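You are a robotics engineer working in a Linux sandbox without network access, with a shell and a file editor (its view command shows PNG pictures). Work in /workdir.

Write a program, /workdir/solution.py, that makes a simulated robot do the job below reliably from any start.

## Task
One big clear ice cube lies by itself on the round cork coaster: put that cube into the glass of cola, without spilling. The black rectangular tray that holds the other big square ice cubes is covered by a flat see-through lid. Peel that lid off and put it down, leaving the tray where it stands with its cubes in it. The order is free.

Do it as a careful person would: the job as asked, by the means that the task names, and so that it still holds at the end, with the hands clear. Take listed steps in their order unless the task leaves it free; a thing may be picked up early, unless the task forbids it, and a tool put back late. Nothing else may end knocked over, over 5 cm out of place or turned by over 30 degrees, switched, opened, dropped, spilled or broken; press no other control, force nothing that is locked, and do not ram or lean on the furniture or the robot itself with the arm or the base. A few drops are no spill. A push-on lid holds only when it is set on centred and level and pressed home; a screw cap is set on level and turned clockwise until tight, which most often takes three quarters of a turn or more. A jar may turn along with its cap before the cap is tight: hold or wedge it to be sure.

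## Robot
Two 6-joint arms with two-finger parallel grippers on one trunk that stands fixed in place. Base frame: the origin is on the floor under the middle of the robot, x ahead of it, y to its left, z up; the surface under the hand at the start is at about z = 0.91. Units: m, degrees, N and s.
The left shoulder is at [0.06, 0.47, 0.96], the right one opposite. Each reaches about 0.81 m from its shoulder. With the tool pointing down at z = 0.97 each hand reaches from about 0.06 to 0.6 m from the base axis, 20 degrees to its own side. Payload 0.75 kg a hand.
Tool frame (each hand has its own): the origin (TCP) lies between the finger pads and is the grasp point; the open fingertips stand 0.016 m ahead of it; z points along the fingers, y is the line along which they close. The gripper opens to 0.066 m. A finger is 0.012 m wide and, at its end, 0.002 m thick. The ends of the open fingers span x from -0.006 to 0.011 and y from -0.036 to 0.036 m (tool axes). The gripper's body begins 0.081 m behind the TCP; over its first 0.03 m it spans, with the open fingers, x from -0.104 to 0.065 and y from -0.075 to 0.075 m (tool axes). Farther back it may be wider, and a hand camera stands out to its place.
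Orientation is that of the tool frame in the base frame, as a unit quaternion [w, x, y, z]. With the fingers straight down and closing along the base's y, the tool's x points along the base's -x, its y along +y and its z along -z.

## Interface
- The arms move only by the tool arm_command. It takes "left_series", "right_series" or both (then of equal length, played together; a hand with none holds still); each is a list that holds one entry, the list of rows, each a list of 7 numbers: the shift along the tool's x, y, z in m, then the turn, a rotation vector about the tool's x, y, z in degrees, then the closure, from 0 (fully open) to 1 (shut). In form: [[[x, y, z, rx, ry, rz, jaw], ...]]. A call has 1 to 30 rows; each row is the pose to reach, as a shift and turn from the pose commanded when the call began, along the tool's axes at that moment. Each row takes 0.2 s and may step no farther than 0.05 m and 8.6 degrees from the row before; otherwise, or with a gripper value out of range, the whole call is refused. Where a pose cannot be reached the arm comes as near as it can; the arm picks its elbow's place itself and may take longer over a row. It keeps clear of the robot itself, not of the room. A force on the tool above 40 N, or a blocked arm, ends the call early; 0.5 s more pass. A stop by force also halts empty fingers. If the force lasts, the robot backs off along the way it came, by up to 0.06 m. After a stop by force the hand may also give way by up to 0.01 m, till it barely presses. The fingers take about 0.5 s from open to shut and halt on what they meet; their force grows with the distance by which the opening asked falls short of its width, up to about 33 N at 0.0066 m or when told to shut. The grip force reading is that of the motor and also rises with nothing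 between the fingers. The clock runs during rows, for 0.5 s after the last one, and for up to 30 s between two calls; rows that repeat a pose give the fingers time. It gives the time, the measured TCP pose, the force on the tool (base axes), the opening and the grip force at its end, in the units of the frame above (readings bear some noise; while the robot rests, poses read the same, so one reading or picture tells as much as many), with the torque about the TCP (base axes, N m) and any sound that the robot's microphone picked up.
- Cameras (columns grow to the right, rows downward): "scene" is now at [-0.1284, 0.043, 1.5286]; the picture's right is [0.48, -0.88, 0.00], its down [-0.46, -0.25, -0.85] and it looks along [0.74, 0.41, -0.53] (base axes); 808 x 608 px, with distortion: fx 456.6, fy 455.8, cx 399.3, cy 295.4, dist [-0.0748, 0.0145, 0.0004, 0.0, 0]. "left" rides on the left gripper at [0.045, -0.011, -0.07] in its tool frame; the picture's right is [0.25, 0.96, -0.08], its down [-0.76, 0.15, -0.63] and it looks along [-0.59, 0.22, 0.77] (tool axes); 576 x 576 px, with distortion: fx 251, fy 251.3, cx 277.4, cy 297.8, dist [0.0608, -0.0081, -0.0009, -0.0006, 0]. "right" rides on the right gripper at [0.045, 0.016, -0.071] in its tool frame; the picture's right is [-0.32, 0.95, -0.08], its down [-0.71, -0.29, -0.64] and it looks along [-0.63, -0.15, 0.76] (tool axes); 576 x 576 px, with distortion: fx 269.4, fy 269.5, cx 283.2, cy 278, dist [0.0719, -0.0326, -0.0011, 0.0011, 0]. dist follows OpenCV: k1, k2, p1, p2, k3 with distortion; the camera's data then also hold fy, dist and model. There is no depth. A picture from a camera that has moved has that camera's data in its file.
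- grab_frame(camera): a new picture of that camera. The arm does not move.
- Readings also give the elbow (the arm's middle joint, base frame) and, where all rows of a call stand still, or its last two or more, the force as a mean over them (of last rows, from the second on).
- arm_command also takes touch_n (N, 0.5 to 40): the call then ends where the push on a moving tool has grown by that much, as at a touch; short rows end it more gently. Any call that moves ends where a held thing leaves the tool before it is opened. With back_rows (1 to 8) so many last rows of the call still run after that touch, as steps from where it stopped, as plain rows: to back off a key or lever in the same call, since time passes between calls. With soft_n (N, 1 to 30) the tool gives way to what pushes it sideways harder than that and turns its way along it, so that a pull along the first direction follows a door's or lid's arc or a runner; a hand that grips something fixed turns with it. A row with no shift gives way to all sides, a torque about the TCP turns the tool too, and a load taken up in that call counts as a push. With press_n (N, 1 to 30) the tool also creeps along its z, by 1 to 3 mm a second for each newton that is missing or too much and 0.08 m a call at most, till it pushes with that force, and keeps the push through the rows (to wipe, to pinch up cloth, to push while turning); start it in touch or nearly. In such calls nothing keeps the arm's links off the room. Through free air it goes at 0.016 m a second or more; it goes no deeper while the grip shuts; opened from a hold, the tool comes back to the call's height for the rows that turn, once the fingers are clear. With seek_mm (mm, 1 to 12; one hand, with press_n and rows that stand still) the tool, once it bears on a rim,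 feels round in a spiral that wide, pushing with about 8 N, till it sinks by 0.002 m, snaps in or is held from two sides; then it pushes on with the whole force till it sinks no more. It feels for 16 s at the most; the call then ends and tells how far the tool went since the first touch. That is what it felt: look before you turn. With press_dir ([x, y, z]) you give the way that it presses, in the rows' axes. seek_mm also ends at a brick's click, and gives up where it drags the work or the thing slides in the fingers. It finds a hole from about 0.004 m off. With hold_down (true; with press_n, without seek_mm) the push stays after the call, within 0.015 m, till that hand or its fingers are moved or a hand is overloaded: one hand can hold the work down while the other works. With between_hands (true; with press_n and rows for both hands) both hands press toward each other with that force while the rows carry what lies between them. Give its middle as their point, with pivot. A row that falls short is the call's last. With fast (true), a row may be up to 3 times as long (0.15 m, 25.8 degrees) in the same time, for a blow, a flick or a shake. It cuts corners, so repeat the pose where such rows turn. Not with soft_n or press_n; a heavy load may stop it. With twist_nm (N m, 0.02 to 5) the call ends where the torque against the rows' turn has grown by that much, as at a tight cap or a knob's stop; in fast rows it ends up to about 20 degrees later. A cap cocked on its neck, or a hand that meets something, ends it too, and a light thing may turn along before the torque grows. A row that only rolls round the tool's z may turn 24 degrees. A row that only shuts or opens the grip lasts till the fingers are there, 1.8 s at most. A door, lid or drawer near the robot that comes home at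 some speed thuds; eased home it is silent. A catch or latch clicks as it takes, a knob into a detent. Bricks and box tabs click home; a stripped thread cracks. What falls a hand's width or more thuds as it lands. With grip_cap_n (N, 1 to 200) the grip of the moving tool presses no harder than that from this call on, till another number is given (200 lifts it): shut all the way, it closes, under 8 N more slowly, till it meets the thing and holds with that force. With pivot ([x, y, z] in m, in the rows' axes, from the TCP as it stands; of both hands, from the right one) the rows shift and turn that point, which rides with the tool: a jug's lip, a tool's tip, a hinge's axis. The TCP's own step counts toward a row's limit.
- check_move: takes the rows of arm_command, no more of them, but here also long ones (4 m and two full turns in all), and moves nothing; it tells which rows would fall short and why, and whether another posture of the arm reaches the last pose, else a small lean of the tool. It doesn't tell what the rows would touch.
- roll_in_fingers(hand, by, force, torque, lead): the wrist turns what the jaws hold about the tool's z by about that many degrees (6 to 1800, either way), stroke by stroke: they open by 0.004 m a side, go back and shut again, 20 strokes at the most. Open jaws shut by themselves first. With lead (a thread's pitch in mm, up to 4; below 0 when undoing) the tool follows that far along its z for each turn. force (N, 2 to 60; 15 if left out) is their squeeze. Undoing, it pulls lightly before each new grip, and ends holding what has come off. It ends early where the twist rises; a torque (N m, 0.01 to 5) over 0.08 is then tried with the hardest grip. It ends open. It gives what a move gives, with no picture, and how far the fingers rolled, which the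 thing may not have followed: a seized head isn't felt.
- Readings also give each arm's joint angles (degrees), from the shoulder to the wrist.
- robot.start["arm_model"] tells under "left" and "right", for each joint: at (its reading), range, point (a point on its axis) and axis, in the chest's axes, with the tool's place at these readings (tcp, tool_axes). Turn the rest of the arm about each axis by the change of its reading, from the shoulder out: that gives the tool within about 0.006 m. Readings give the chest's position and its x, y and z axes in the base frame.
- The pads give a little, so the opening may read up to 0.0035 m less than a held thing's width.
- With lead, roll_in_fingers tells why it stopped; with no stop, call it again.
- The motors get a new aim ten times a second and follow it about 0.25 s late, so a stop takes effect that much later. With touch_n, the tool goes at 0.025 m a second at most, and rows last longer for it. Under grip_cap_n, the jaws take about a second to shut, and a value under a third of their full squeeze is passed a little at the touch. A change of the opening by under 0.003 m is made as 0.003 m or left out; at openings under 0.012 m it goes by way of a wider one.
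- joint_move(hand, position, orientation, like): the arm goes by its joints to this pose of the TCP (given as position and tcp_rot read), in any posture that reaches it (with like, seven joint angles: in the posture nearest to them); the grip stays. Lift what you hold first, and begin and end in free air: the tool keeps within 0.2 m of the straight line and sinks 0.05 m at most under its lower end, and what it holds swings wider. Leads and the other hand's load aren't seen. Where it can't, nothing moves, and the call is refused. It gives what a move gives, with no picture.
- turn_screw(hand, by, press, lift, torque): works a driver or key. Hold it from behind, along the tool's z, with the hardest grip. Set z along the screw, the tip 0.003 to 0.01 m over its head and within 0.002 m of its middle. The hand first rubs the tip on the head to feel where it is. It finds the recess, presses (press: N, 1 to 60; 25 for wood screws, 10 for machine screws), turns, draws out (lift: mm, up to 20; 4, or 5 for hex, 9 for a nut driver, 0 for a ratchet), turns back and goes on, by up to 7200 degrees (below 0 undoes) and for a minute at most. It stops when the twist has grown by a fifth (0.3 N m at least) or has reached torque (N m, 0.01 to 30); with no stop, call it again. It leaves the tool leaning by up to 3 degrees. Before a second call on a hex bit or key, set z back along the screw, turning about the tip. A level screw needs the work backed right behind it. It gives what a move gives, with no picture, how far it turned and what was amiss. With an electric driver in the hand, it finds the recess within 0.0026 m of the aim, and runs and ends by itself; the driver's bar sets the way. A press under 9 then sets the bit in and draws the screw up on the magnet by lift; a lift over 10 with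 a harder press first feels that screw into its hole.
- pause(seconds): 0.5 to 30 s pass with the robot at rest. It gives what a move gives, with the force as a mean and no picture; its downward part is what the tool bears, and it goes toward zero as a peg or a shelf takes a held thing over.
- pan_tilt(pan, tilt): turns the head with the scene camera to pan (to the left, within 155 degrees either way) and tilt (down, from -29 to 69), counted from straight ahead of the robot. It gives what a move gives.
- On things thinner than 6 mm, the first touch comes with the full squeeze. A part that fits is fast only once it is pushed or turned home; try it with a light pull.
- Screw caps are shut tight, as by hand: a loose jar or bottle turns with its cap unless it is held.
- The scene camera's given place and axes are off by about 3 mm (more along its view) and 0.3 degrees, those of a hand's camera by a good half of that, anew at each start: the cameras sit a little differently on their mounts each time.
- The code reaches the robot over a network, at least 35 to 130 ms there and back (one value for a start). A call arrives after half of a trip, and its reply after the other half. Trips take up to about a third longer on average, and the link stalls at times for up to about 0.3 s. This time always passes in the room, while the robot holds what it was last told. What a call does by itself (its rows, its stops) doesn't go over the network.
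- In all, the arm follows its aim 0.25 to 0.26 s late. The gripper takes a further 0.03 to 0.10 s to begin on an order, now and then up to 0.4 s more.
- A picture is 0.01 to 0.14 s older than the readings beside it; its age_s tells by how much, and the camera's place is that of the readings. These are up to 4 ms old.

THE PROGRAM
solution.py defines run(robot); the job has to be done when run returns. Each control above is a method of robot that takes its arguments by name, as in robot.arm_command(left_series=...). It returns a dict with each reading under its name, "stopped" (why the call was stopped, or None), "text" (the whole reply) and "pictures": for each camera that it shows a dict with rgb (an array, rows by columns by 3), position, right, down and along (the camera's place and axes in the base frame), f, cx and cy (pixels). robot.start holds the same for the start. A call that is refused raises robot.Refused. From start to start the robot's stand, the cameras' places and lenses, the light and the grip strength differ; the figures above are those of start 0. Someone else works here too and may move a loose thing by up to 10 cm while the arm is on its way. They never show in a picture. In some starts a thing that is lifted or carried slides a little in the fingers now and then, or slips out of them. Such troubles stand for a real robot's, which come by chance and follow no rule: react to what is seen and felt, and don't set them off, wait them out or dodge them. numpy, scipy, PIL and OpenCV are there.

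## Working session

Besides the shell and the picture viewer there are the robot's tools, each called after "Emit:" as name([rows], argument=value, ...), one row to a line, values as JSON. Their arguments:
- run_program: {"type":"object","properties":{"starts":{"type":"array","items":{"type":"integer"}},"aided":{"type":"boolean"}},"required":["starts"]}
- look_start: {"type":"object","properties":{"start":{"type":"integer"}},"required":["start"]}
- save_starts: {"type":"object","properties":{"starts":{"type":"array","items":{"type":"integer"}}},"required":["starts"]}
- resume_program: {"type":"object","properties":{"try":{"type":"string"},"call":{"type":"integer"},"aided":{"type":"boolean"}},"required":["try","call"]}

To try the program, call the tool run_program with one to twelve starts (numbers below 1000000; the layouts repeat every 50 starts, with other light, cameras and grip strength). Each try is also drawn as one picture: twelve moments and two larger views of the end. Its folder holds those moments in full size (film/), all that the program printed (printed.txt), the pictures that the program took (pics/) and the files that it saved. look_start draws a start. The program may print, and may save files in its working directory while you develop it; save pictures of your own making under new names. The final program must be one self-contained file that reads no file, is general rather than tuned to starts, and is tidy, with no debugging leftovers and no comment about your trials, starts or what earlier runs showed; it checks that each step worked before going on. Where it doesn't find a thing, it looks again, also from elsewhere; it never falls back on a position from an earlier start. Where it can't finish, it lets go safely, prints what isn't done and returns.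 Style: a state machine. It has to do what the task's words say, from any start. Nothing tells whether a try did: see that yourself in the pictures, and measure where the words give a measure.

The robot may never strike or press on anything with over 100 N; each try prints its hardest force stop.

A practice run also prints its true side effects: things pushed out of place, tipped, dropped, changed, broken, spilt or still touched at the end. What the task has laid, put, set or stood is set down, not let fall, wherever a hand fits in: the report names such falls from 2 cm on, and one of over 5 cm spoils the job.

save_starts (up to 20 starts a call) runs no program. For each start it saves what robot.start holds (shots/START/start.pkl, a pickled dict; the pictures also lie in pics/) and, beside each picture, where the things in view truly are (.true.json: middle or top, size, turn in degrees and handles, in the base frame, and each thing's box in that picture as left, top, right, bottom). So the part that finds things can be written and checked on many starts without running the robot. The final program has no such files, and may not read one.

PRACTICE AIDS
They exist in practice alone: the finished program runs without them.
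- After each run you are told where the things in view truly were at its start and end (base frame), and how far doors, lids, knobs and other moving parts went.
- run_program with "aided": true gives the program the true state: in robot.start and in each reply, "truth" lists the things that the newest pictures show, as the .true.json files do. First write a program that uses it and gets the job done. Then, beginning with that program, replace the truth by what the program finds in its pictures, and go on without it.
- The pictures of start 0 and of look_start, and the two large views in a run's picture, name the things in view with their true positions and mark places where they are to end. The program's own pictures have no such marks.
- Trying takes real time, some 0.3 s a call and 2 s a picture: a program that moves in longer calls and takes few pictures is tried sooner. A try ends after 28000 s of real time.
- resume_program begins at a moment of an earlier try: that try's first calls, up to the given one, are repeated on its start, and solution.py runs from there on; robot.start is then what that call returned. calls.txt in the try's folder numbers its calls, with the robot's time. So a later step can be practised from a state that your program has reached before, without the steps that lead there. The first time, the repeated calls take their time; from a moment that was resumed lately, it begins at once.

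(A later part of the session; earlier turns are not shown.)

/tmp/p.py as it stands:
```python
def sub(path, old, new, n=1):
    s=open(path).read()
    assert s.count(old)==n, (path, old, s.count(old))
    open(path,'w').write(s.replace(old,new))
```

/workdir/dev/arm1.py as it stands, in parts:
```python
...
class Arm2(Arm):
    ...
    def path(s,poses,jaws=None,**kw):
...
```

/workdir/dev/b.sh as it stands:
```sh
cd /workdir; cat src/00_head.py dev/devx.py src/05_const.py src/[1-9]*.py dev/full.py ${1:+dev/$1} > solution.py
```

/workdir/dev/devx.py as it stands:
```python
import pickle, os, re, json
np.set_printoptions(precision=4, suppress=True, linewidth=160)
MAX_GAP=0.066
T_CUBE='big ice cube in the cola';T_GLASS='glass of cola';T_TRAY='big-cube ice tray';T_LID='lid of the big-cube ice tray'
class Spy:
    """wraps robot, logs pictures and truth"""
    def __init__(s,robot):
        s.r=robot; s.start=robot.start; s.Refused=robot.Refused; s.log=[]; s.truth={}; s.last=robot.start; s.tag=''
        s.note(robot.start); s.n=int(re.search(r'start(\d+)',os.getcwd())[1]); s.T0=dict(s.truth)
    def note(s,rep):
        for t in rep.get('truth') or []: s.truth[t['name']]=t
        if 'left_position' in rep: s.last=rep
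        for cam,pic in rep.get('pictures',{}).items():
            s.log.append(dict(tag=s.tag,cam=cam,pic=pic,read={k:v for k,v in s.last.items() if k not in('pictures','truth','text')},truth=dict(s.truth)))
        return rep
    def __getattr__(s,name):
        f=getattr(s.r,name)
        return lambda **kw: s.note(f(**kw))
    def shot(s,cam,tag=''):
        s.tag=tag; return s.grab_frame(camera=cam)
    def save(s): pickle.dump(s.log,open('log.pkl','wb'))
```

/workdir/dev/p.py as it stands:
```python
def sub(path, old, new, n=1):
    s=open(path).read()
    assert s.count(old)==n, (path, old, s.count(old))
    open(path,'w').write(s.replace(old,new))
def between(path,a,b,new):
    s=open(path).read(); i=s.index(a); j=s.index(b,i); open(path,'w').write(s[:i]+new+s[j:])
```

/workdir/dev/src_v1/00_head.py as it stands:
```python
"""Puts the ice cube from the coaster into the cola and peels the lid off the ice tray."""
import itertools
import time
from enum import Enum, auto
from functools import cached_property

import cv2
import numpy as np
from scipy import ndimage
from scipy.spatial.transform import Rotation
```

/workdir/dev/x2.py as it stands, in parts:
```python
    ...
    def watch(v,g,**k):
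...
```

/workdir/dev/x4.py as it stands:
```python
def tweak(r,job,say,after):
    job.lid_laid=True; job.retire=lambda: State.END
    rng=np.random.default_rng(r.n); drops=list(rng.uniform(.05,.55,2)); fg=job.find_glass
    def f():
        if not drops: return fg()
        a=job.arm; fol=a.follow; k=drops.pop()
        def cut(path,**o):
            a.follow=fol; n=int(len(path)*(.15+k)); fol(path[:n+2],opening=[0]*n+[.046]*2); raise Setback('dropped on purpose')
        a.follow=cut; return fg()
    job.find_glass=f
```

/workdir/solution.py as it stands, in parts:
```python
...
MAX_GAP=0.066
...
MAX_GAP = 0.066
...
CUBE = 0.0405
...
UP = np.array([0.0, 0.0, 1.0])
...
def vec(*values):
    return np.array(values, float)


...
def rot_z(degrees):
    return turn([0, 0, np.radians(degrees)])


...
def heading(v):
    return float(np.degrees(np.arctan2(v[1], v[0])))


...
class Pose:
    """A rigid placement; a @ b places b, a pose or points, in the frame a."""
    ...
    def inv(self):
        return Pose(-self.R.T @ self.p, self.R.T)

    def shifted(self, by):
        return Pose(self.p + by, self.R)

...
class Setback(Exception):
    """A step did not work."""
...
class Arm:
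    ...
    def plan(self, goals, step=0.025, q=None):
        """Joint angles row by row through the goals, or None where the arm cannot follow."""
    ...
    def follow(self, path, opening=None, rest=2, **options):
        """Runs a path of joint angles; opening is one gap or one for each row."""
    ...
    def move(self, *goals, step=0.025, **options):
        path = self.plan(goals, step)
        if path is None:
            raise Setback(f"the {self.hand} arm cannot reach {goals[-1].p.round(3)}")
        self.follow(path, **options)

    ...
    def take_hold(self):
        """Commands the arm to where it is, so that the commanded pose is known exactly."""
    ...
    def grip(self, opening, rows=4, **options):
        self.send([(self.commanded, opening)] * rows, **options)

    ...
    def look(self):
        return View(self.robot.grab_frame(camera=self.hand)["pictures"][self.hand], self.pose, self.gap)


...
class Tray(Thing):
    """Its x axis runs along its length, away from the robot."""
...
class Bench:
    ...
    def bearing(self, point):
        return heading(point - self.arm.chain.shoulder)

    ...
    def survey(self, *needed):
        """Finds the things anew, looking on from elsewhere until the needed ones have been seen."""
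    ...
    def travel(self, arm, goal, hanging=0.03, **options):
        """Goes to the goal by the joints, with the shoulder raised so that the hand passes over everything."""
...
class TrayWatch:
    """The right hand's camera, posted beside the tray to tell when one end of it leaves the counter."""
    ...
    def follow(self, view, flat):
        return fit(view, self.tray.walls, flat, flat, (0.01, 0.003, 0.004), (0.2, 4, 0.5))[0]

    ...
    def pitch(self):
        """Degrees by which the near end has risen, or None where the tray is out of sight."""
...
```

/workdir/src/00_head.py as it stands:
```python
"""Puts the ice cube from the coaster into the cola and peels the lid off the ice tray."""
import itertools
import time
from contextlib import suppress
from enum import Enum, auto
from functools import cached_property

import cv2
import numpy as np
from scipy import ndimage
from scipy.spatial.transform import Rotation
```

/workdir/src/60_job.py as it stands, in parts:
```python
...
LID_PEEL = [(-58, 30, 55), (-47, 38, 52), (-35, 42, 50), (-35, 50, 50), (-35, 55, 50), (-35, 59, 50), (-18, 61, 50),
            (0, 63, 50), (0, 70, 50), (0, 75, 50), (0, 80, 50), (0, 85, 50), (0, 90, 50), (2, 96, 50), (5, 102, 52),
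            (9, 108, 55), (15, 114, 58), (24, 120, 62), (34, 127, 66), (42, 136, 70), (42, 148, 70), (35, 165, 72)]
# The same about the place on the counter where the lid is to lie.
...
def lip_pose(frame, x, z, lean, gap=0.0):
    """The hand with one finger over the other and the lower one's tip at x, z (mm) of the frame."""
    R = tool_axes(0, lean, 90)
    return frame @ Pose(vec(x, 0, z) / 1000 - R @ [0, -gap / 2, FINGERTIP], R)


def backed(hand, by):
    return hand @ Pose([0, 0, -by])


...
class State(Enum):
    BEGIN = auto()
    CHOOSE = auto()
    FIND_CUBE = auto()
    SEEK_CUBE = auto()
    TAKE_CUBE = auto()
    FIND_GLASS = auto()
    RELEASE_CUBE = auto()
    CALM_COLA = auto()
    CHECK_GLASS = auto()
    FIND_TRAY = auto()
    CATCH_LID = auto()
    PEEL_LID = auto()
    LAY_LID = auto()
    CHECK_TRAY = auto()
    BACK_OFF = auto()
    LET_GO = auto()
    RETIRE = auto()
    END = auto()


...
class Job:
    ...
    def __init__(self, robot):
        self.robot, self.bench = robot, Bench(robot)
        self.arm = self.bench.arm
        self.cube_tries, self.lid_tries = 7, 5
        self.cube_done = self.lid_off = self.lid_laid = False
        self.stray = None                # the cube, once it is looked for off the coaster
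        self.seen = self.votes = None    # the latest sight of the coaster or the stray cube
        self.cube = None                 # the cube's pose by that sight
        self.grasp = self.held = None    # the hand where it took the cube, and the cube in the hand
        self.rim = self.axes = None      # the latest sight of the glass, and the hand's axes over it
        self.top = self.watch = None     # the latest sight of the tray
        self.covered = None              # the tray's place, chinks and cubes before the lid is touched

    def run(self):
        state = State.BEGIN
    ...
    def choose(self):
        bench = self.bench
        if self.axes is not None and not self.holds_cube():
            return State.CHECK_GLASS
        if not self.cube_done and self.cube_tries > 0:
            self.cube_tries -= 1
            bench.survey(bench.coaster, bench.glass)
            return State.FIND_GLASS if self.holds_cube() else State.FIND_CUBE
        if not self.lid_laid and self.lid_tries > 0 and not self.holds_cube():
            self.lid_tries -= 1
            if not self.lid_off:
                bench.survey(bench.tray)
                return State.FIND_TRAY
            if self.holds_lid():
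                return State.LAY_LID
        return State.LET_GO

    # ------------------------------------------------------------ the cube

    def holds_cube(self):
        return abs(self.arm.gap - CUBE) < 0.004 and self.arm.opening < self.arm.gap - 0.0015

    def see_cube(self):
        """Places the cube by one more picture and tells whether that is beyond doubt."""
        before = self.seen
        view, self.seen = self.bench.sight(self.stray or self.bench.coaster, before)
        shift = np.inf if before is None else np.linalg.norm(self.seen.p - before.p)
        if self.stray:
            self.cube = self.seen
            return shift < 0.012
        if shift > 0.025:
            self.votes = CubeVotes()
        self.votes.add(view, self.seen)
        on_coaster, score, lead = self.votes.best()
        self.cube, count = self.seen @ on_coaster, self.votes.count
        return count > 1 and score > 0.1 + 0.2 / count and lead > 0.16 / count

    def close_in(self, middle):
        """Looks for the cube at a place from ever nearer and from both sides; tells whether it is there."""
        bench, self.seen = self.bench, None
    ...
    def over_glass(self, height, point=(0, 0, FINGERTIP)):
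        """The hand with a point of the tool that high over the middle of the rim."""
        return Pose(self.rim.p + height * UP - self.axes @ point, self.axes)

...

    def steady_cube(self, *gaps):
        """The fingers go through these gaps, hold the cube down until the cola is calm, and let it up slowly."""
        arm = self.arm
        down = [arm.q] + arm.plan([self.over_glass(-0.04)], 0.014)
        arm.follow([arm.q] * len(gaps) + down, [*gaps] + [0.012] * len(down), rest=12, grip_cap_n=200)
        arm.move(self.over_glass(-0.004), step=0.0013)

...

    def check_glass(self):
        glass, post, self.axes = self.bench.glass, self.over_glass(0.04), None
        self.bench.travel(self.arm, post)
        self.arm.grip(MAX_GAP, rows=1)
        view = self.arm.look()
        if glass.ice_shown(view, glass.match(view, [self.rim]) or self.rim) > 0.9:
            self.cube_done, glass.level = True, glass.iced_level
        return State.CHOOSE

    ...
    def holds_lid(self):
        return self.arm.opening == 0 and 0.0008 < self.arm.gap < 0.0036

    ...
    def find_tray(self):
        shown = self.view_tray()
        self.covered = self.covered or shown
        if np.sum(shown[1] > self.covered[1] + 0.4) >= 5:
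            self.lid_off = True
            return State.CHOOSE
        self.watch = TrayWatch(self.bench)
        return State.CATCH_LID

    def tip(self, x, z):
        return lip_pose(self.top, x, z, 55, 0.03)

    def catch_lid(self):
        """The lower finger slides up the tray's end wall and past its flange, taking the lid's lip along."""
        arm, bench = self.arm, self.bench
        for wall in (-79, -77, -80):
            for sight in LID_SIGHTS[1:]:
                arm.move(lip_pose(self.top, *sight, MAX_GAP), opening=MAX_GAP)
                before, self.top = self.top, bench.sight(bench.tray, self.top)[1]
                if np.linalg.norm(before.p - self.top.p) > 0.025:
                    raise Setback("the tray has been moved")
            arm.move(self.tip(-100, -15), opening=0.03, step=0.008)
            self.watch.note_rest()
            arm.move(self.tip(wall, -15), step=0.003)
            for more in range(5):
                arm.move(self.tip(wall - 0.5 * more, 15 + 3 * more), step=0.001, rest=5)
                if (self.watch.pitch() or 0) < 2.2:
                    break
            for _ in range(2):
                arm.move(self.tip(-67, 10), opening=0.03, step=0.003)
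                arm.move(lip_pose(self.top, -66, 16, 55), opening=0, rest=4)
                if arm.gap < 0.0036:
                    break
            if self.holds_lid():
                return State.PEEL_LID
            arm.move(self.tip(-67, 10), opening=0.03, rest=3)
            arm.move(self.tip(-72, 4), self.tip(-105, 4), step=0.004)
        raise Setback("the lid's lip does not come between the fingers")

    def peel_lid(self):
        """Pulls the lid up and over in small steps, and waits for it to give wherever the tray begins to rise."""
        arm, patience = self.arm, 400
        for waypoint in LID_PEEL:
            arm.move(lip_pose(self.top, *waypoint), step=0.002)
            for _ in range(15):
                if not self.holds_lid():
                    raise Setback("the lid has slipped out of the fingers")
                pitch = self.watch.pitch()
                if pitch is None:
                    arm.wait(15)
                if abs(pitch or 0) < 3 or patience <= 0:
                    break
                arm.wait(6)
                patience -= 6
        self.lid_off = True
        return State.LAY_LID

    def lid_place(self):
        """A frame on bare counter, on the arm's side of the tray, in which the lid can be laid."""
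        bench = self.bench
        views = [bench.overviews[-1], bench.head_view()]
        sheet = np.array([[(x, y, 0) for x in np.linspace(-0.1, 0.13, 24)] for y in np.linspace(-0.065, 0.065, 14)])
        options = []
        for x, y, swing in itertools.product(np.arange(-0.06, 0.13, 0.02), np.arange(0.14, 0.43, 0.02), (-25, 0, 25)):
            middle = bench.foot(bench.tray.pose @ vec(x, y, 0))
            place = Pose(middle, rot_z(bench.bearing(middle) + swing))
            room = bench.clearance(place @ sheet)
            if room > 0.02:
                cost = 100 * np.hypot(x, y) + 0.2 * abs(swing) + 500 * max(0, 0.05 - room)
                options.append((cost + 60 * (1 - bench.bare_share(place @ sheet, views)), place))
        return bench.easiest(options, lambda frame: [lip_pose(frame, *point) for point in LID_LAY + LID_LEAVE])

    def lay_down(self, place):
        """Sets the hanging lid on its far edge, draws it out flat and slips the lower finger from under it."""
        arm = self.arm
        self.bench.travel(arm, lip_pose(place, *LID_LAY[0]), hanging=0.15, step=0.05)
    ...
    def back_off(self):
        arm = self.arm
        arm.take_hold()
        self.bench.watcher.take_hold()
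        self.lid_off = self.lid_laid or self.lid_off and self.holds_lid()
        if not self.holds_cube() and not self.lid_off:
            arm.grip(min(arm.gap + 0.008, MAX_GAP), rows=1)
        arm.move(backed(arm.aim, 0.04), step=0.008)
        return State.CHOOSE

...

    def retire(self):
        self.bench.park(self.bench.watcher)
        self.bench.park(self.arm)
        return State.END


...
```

```bash
cd /workdir && for d in runs/045* runs/050*; do echo -n "$d: "; grep "peel_lid" $d/say.txt | grep -E "pitch|wait" | awk '{if($3=="wait")printf "w"; else printf " %s", $4}'; echo; done; cat runs/051_start622/printed.txt
```

```text
runs/045_start262:  0.6 0.6 0.6 0.8 0.8 1.1 1.3 1.7 1.6 1.5 1.4 0.6 -0.2 -1.4 -1.8 -2.9 -3.8w -3.7w -3.7w -3.3w -3.1w -2.9 -4.5w -4.5w -4.2w -4.0w -3.7w -3.4w 1.1 1.4 1.5 1.6 1.7
runs/045_start269:  0.7 0.1 0.2 0.3 0.8 0.8 1.1 1.2 1.3 1.8 2.3 2.2 1.5 0.3 0.6 -0.1 -0.9 -2.1 -3.5w -3.5w -3.2w -3.0w -2.9 -6.2w -6.3w -6.0w -5.8w -5.4w -5.0w 0.8 1.4 1.6
runs/045_start452:  1.0 1.2 1.2 1.2 1.3 1.2 1.4 1.5 1.4 1.7 1.7 -0.1 -1.6 -2.9 -4.6w -4.7w -4.5w -4.0w -3.6w -2.8 -3.4w -2.7 -3.5w -3.3w -1.2 -1.0 0.4 0.8 1.1 1.3
runs/045_start474:  0.1 -0.1 -0.6 -0.9 -0.5 1.3 1.1 2.6 7.4w 7.5w 6.6w 9.5w 9.7w 9.8w 9.9w 9.5w 9.6w 9.8w 9.4w 9.5w 8.9w 8.9w 9.0w 9.5w 9.5w 9.8w 9.7w 9.5w 9.4w 9.7w 9.7w 9.7w 10.1w 9.8w 10.2w 9.6w 9.9w 10.1w 9.5w 9.5w 9.1w 9.1w 8.9w 8.9w 8.9w 8.8w 8.5w 8.5w 8.5w 8.6w 8.5w 8.7w 9.0w 9.4w 9.1w 9.0w 9.0w 9.2w 8.6w 8.8w 9.0w 8.7w 8.8w 8.9w 8.7w 8.8w 8.7w 8.7w 9.3w 9.3w 9.4w 8.8w 9.1w 8.9w 9.0w 9.0 9.2 9.0 9.1 9.2 8.9 9.1 9.2 8.8 9.0
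runs/045_start506:  1.2 1.3 1.5 1.6 1.6 1.6 1.5 1.5 1.6 1.5 1.6 1.5 1.7 0.9 0.1 -0.0 -2.7 -0.0 0.4 0.7 0.8 0.8
runs/045_start513:  1.1 1.8 2.3 2.6 3.6w 3.7w 3.6w 3.5w 3.3w 3.2w 3.2w 3.2w 3.2w 3.1w 3.2w 3.3w 3.2w 3.2w 3.2w 3.3w 3.2w 3.2w 3.2w 3.1w 3.1w 3.1w 3.1w 3.1w 3.1w 3.1w 3.1w 3.2w 3.1w 3.1w 3.3w 3.3w 3.4w 3.4w 3.4w 3.4w 3.4w 3.4w 3.4w 3.3w 3.3w 3.3w 3.4w 3.4w 3.4w 3.4w 3.4w 3.4w 3.4w 3.4w 3.4w 3.4w 3.5w 3.4w 3.3w 3.5w 3.5w 3.5w 3.5w 3.4w 3.5w 3.4w 3.5w 3.5w 3.5w 3.6w 3.6w 3.6 3.6 3.5 2.0 0.8 -0.0 -0.2 -1.4 3.0 3.2 3.2 3.3 3.4 3.5
runs/050_start607:  0.2 0.2 0.2 0.1 1.7 3.3w 2.8 3.6w 3.6w 3.1w 2.5 3.4w 0.4 0.2 0.0 -0.0 -0.4 -2.0 -4.3w -3.6w -2.9 -3.5w -3.2w -2.5 -0.1 -0.1 -0.1 -0.1 -0.1 -0.1 -0.1
runs/050_start608:  -0.0 -0.1 0.1 0.0 0.0 -0.1 0.4 0.3 0.1 -0.0 -0.4 -1.2 -2.3 -4.3w -3.7w -3.0 -4.7w -4.0w -3.5w -2.9 -0.2 -0.1 -0.1 -0.1 -0.2 -0.1 -0.1
runs/050_start610:  0.4 0.6 0.6 0.6 0.6 0.4 0.6 0.4 0.4 0.3 0.2 -0.6 -1.2 -1.6 -1.5 -1.5 -1.7 -2.3 -1.3 -1.4 -1.4 -1.4
runs/050_start611:  -0.5 -0.5 -0.5 -0.1 -0.4 -0.5 -0.7 -0.7 -1.7 -2.5 -4.1w -3.0w -2.3 -3.6w -3.1w -2.7 -4.3w -3.7w -3.2w -2.9 -3.0w -2.6 -3.5w -3.1w -2.9 -4.0w -3.8w -0.5 -0.0 0.0 0.0 -0.0 -0.1 -0.1
runs/050_start614:  -0.5 -0.4 -0.3 -0.2 -0.4 -0.4 -0.3 -0.4 -0.5 -0.7 -1.0 -2.7 -3.5w -3.4w -3.1w -2.6 -5.4w -4.7w -4.1w -3.6w -2.9 -3.5w -2.9 -1.2 -1.2 -1.2 -1.2 -1.2 -1.2 -1.2
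runs/050_start616:  0.8 0.7 0.8 0.3 0.4 0.3 0.2 0.5 0.2 -0.5 -1.1 -2.3 -4.3w -3.7w -3.2w -2.8 -4.4w -3.8w -3.2w -2.9 -4.0w -3.6w -3.1w -2.7 -4.8w -4.8w -4.4w -3.8w -3.2w -2.8 0.3 0.4 0.3 0.5 0.3 0.4
runs/050_start617:  0.1 -0.2 -0.2 0.0 -0.2 -0.3 -0.4 -0.5 -0.6 -0.9 -0.9 -2.2 -3.9w -3.3w -2.9 -3.0 -3.4w -2.6 -3.1w -2.6 -3.9w -3.4w -2.9 -5.1w -4.7w -4.1w -3.8w -3.2w -2.5 -0.4 -0.5 -0.6 -0.5
runs/050_start618:  0.4 0.2 0.2 0.1 0.3 0.2 0.1 -0.0 -0.5 -1.5 -2.4 -3.5w -3.1w -2.8 -3.8w -3.2w -2.8 -3.9w -3.5w -3.3w -3.0 -3.9w -3.5w -3.1w -3.0w -2.6 -3.7w -3.3w -3.0w -2.3 -3.5w -3.0w -2.5 -0.2 -0.3 -0.3 -0.3 -0.4
runs/050_start620:  0.2 0.1 0.1 0.3 0.2 0.2 0.5 0.5 0.4 0.2 -0.5 -1.8 -4.0w -3.4w -2.6 -3.1w -2.6 -2.7 0.5 0.5 0.5 0.4 0.4 0.5 0.4
runs/050_start622:  0.2 0.2 0.2 0.7 0.2 0.3 0.5 0.4 0.5 0.2 -0.5 -0.5 -0.5 -0.8 -1.2 -4.5w -3.9w -3.3w -2.8 0.8 0.7 0.7 0.7 -2.1 -6.8w -6.8w -6.8w -6.9w -7.0w -6.9w -7.0w -7.1w -7.0w -7.0w -7.0w -7.0w -7.0w -7.1w -7.1w
(35, 165, 72, 0, 0) el52 p-8.8 -6 -2 -8 y-1 t9 [-47 30] | 43 -2 106 y0 t79 [25 187]
(42, 140, 72, 0, 0) el55 p-0.3 -1 -1 -21 y0 t0 [-46 5] | 51 -1 80 y0 t78 [-1 161]
(42, 140, 72, -7, 0) el62 p-0.3 -1 -1 -21 y0 t0 [-46 5] | 74 -2 94 y-8 t61 [20 167]
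(42, 140, 72, -14, 0) el67 p-0.2 -1 -1 -21 y0 t0 [-46 5] | 82 -2 94 y-15 t60 [20 167]
(42, 140, 72, -21, 0) el69 p-0.3 -1 -1 -21 y0 t0 [-46 5] | 92 -3 95 y-21 t60 [23 168]
(42, 152, 72, -21, 0) el67 p-0.3 -1 -1 -21 y0 t0 [-46 5] | 92 -2 108 y-21 t60 [35 181]
(40, 168, 72, -21, 0) el66 p-0.2 -1 -1 -21 y0 t0 [-46 5] | 90 -0 123 y-21 t60 [49 196]
```

```bash
cd /workdir && cp -r src dev/src_v2 && python3 - <<'E'
import sys; sys.path.insert(0,'dev')
from p import *
J='src/60_job.py'
sub(J,"(34, 127, 66), (42, 136, 70), (42, 148, 70), (35, 165, 72)]","(34, 127, 66), (42, 136, 70)]\nLID_LIFT = [(42, 150, 72), (40, 168, 72)]")
sub(J,"    PEEL_LID = auto()\n","    PEEL_LID = auto()\n    FREE_LID = auto()\n")
sub(J,"        self.covered = None              # the tray's place, chinks and cubes before the lid is touched\n",
"        self.covered = None              # the tray's place, chinks and cubes before the lid is touched\n        self.peeled = 0                  # steps of the peel that are done\n")
between(J,"            if not self.lid_off:\n                bench.survey","        return State.LET_GO",
'''            if self.holds_lid():
                return State.LAY_LID if self.lid_off else State.PEEL_LID
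            if not self.lid_off:
                bench.survey(bench.tray)
                return State.FIND_TRAY
''')
sub(J,"        self.watch = TrayWatch(self.bench)\n","        self.watch, self.peeled = TrayWatch(self.bench), 0\n")
sub(J,"        for waypoint in LID_PEEL:\n","        for waypoint in LID_PEEL[self.peeled:]:\n")
sub(J,'''                patience -= 6
        self.lid_off = True
        return State.LAY_LID
''','''                patience -= 6
            self.peeled += 1
        return State.FREE_LID

    def free_lid(self):
        """The lid's far end can stay hooked under the flange, so it is swung about a corner before it is lifted."""
        def pitch_at(frame, waypoint):
            self.arm.move(lip_pose(frame, *waypoint), step=0.002)
            return self.watch.pitch() or 0

        way = np.copysign(1, self.bench.bearing(self.top.p) - heading(self.top.R[:, 0]))
        for swing in way * vec(10, 20, -12, 26):
            corner = Pose(Tray.half * [1, np.sign(swing), 0])
            swung = self.top @ corner @ Pose(R=rot_z(swing)) @ corner.inv()
            if self.arm.plan([lip_pose(swung, *waypoint) for waypoint in LID_LIFT]):
                resting = pitch_at(swung, LID_PEEL[-1])
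                if all(abs(pitch_at(swung, waypoint) - resting) < 2.5 for waypoint in LID_LIFT):
                    self.lid_off = True
                    return State.LAY_LID
                self.arm.move(lip_pose(swung, *LID_PEEL[-1]), step=0.002)
        raise Setback("the lid's far end does not come free")
''')
between(J,"    def steady_cube(self","    def check_glass",'''    def hold_down(self, depth, *gaps):
        """The fingers go through these gaps and then press the cube to the bottom of the glass."""
        arm = self.arm
        down = [arm.q] + arm.plan([self.over_glass(-depth)], 0.014)
        arm.follow([arm.q] * len(gaps) + down, [*gaps] + [0.012] * len(down), rest=8, grip_cap_n=200)

    def release_cube(self):
        """Left to itself, a cube this big can go on rocking until the cola slops over, so it is steadied at once."""
        arm = self.arm
        arm.move(*(self.over_glass(height, self.held.p) for height in (0.03, 0.002 - self.held.p[2])), step=0.005)
        arm.grip(arm.gap - 0.0025, rows=1)
        try:
            self.hold_down(0.042, CUBE + 0.0055, 0.012)
        except Setback:
            arm.take_hold()
            self.hold_down(0.042)
        return State.CALM_COLA

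    def waves(self):
        return self.bench.glass.waves([self.arm.look() for _ in range(3)], self.rim)

    def stays_calm(self):
        calm = 0
        for _ in range(6):
            waves = self.waves()
            calm = calm + 1 if waves < 0.04 else 0
            if calm == 2 or waves > 0.4:
                break
            time.sleep(0.3)
        return waves < 0.2

    def calm_cola(self):
        """Keeps the cube down until the cola is calm, then lets it up slowly."""
        for rounds_left in reversed(range(4)):
            for depth in (0.045, 0.048, 0.048, 0.048):
                if self.waves() < 0.1:
                    break
                self.hold_down(depth)
            self.arm.move(self.over_glass(-0.004), step=0.0013)
            if not rounds_left or self.stays_calm():
                break
            self.hold_down(0.042)
        self.arm.move(self.over_glass(0.015), step=0.008)
        return State.CHECK_GLASS

''')
between(J,"        self.lid_off = self.lid_laid or","    def retire",'''        if self.holds_lid():
            return State.CHOOSE
        self.lid_off = self.lid_laid
        if not self.holds_cube():
            arm.grip(min(arm.gap + 0.008, MAX_GAP), rows=1)
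        arm.move(backed(arm.aim, 0.04), step=0.008)
        return State.CHOOSE

    def let_go(self):
        """What is still in the hand goes back to where it was taken from."""
        arm = self.arm
        if self.holds_cube():
            clear = backed(self.grasp, 0.02).shifted(0.02 * UP)
            self.bench.travel(arm, clear, hanging=0.045)
            arm.move(self.grasp, step=0.005)
            arm.grip(MAX_GAP, rows=1)
            arm.move(clear, step=0.008)
            return State.CHOOSE
        if self.holds_lid() and self.lid_off:
            self.lay_down(self.top)
        elif self.holds_lid():
            arm.move(*(lip_pose(self.top, *waypoint) for waypoint in LID_PEEL[self.peeled::-1]), step=0.005)
            self.leave_lip()
        return State.RETIRE

''')
sub(J,'''            arm.move(self.tip(-67, 10), opening=0.03, rest=3)
            arm.move(self.tip(-72, 4), self.tip(-105, 4), step=0.004)
''','''            self.leave_lip()
''')
sub(J,'''    def catch_lid(self):
''','''    def leave_lip(self):
        self.arm.move(self.tip(-67, 10), opening=0.03, rest=3)
        self.arm.move(self.tip(-72, 4), self.tip(-105, 4), step=0.004)

    def catch_lid(self):
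''')
open('dev/x9.py','w').write('''def tweak(r,job,say,after):
    job.lid_laid=True; job.retire=lambda: State.END
''')
E
sh dev/b.sh x9.py && python3 -c "import ast;ast.parse(open('solution.py').read())" && python3 -c "import solution"
```

```text
(no output)
```

Emit:
run_program(starts=[620,616], aided=true)

```text
start 620: the program ran to its end; ended at 75 s after 40 calls; force stops 0; side effects: none; picture: runs/054_start620/film.png
truly, at the start (base frame, m): big ice cube in the cola middle [0.451, -0.127, 0.937], turned -98.0 degrees; glass of cola middle [0.487, 0.317, 0.956], turned -70.0 degrees; big-cube ice tray middle [0.552, 0.095, 0.936], turned 5.0 degrees; lid of the big-cube ice tray middle [0.552, 0.095, 0.961], turned 5.0 degrees; lid of the spare ice tray middle [0.684, -0.416, 0.961], turned -81.0 degrees; coaster middle [0.451, -0.127, 0.913], turned -98.0 degrees; spare ice tray middle [0.684, -0.416, 0.936], turned -81.0 degrees
truly, at the end (base frame, m): glass of cola middle [0.487, 0.318, 0.956], turned -70.0 degrees; big-cube ice tray middle [0.552, 0.095, 0.936], turned 5.0 degrees; lid of the big-cube ice tray middle [0.552, 0.095, 0.961], turned 5.0 degrees; left unit drawer middle [0.494, 0.413, 0.78], slid to 0.0 (shut 0.0, open 0.475)
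truly, parts that move: left unit drawer slides from 0 (shut) to 475 (open) mm: 0 at the start, 0 to 0 on the way, 0 at the end; top drawer unit drawer slides from 0 (shut) to 475 (open) mm: 0 at the start, 0 to 0 on the way, 0 at the end; second drawer unit drawer slides from 0 (shut) to 475 (open) mm: 0 at the start, 0 to 0 on the way, 0 at the end

start 616: the program ran to its end; ended at 57 s after 37 calls; force stops 0; side effects: none; picture: runs/054_start616/film.png
truly, at the start (base frame, m): big ice cube in the cola middle [0.509, 0.412, 0.943], turned -33.0 degrees; glass of cola middle [0.281, 0.795, 0.963], turned -49.0 degrees; big-cube ice tray middle [0.467, 0.649, 0.942], turned 38.0 degrees; coaster middle [0.509, 0.412, 0.919], turned -33.0 degrees; lid of the big-cube ice tray middle [0.467, 0.649, 0.967], turned 38.0 degrees
truly, at the end (base frame, m): big ice cube in the cola middle [0.279, 0.798, 0.967], turned 28.0 degrees; glass of cola middle [0.281, 0.795, 0.963], turned -49.0 degrees; big-cube ice tray middle [0.467, 0.649, 0.942], turned 38.0 degrees; lid of the big-cube ice tray middle [0.467, 0.649, 0.967], turned 38.0 degrees; left unit drawer middle [0.243, 0.882, 0.786], slid to 0.0 (shut 0.0, open 0.475)
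truly, parts that move: top drawer unit drawer slides from 0 (shut) to 475 (open) mm: 0 at the start, 0 to 0 on the way, 0 at the end; second drawer unit drawer slides from 0 (shut) to 475 (open) mm: 0 at the start, 0 to 0 on the way, 0 at the end; left unit drawer slides from 0 (shut) to 475 (open) mm: 0 at the start, 0 to 0 on the way, 0 at the end
```

```bash
cd /workdir && for s in 620 616; do grep -E "release|calm|check_gl" runs/054_start$s/say.txt | cut -c1-200; echo; done
```

```text
  56 release_cube g40.6 el77 F8 cube in tool -3 -1 4 y-6 t56 lean 0 | cube-rim 0 2 -6
  57 release_cube g40.6 el77 F8 cube in tool -3 -1 4 y-6 t56 lean 0 | cube-rim 0 2 -6
  60 release_cube g12.1 el80 F23 cube in tool -1 -9 36 y31 t90 lean 1 | cube-rim 3 -6 -56
  60 calm_cola    waves 0.02 (3 -6 90~0)
  68 calm_cola    g12.1 el74 F-10 cube in tool -0 -9 51 y39 t95 lean 0 | cube-rim -1 -6 -43
  69 calm_cola    g12.1 el74 F-10 cube in tool -0 -9 51 y39 t95 lean 0 | cube-rim -1 -6 -43
  69 calm_cola    waves 0.00 (-1 -6 95~0)
  69 calm_cola    waves 0.00 (-1 -6 95~0)
  72 calm_cola    g12.1 el70 F-10 cube in tool 0 -9 71 y39 t95 lean 0 | cube-rim -1 -6 -43
  74 check_glass  g12.1 el65 F-11 cube in tool -0 -9 93 y39 t95 lean 0 | cube-rim -1 -6 -43
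  75 check_glass  g65.9 el65 F-3 cube in tool -0 -10 93 y39 t95 lean 0 | cube-rim -1 -6 -43
  75 check_glass  ice 2.58

  38 release_cube g40.5 el93 F5 cube in tool -2 9 12 y-0 t3 lean 0 | cube-rim -1 -3 -12
  39 release_cube g40.5 el93 F6 cube in tool -2 9 12 y-0 t3 lean 0 | cube-rim -1 -3 -12
  43 release_cube g12.5 el97 F21 cube in tool -7 16 35 y-23 t0 lean 1 | cube-rim -2 7 -56
  43 calm_cola    waves 0.00 (-2 7 0~0)
  50 calm_cola    g12.5 el91 F-8 cube in tool -6 13 52 y-26 t8 lean 0 | cube-rim -2 3 -42
  51 calm_cola    g12.5 el91 F-9 cube in tool -6 13 52 y-26 t8 lean 0 | cube-rim -2 3 -42
  51 calm_cola    waves 0.00 (-2 3 8~0)
  51 calm_cola    waves 0.00 (-2 3 8~0)
  53 calm_cola    g12.5 el88 F-8 cube in tool -6 13 70 y-26 t8 lean 0 | cube-rim -2 3 -42
  55 check_glass  g12.5 el83 F-8 cube in tool -6 13 95 y-26 t8 lean 0 | cube-rim -2 3 -42
  56 check_glass  g65.9 el83 F-8 cube in tool -7 12 95 y-26 t8 lean 0 | cube-rim -2 3 -42
  56 check_glass  ice 2.34
```

```bash
cd /workdir && sh dev/b.sh && python3 -c "import solution"
```

```text
(no output)
```

Emit:
run_program(starts=[622], aided=true)

```text
start 622: the program ran to its end; ended at 213 s after 119 calls; force stops 0; side effects: none; picture: runs/055_start622/film.png
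truly, at the start (base frame, m): big ice cube in the cola middle [0.434, -0.146, 0.935], turned -105.0 degrees; glass of cola middle [0.527, 0.277, 0.955], turned -105.0 degrees; big-cube ice tray middle [0.549, 0.058, 0.934], turned -1.0 degrees; lid of the big-cube ice tray middle [0.549, 0.058, 0.959], turned -1.0 degrees; lid of the spare ice tray middle [0.634, -0.462, 0.959], turned -87.0 degrees; spare ice tray middle [0.634, -0.462, 0.934], turned -87.0 degrees; coaster middle [0.434, -0.146, 0.912], turned -105.0 degrees
truly, at the end (base frame, m): big ice cube in the cola middle [0.53, 0.273, 0.959], turned -135.0 degrees; glass of cola middle [0.527, 0.277, 0.955], turned -105.0 degrees; big-cube ice tray middle [0.551, 0.058, 0.934], turned -1.0 degrees; lid of the big-cube ice tray middle [0.595, 0.45, 0.912], turned -2.0 degrees; lid of the spare ice tray middle [0.634, -0.462, 0.959], turned -87.0 degrees; spare ice tray middle [0.634, -0.462, 0.934], turned -87.0 degrees; window handle middle [0.538, 0.677, 1.425], turned to 0.0 degrees (shut 0.0, open 90.0); coaster middle [0.434, -0.146, 0.912], turned -105.0 degrees
truly, parts that move: window handle turns from 0 (shut) to 90 (open) degrees: 0 at the start, 0 to 0 on the way, 0 at the end; top drawer unit drawer slides from 0 (shut) to 475 (open) mm: 0 at the start, 0 to 0 on the way, 0 at the end; second drawer unit drawer slides from 0 (shut) to 475 (open) mm: 0 at the start, 0 to 0 on the way, 0 at the end; left unit drawer slides from 0 (shut) to 475 (open) mm: 0 at the start, 0 to 0 on the way, 0 at the end; floor of the far left cell of the big-cube ice tra slides from 0 (shut) to 30 (open) mm: -0 at the start, -0 to -0 on the way, -0 at the end
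```

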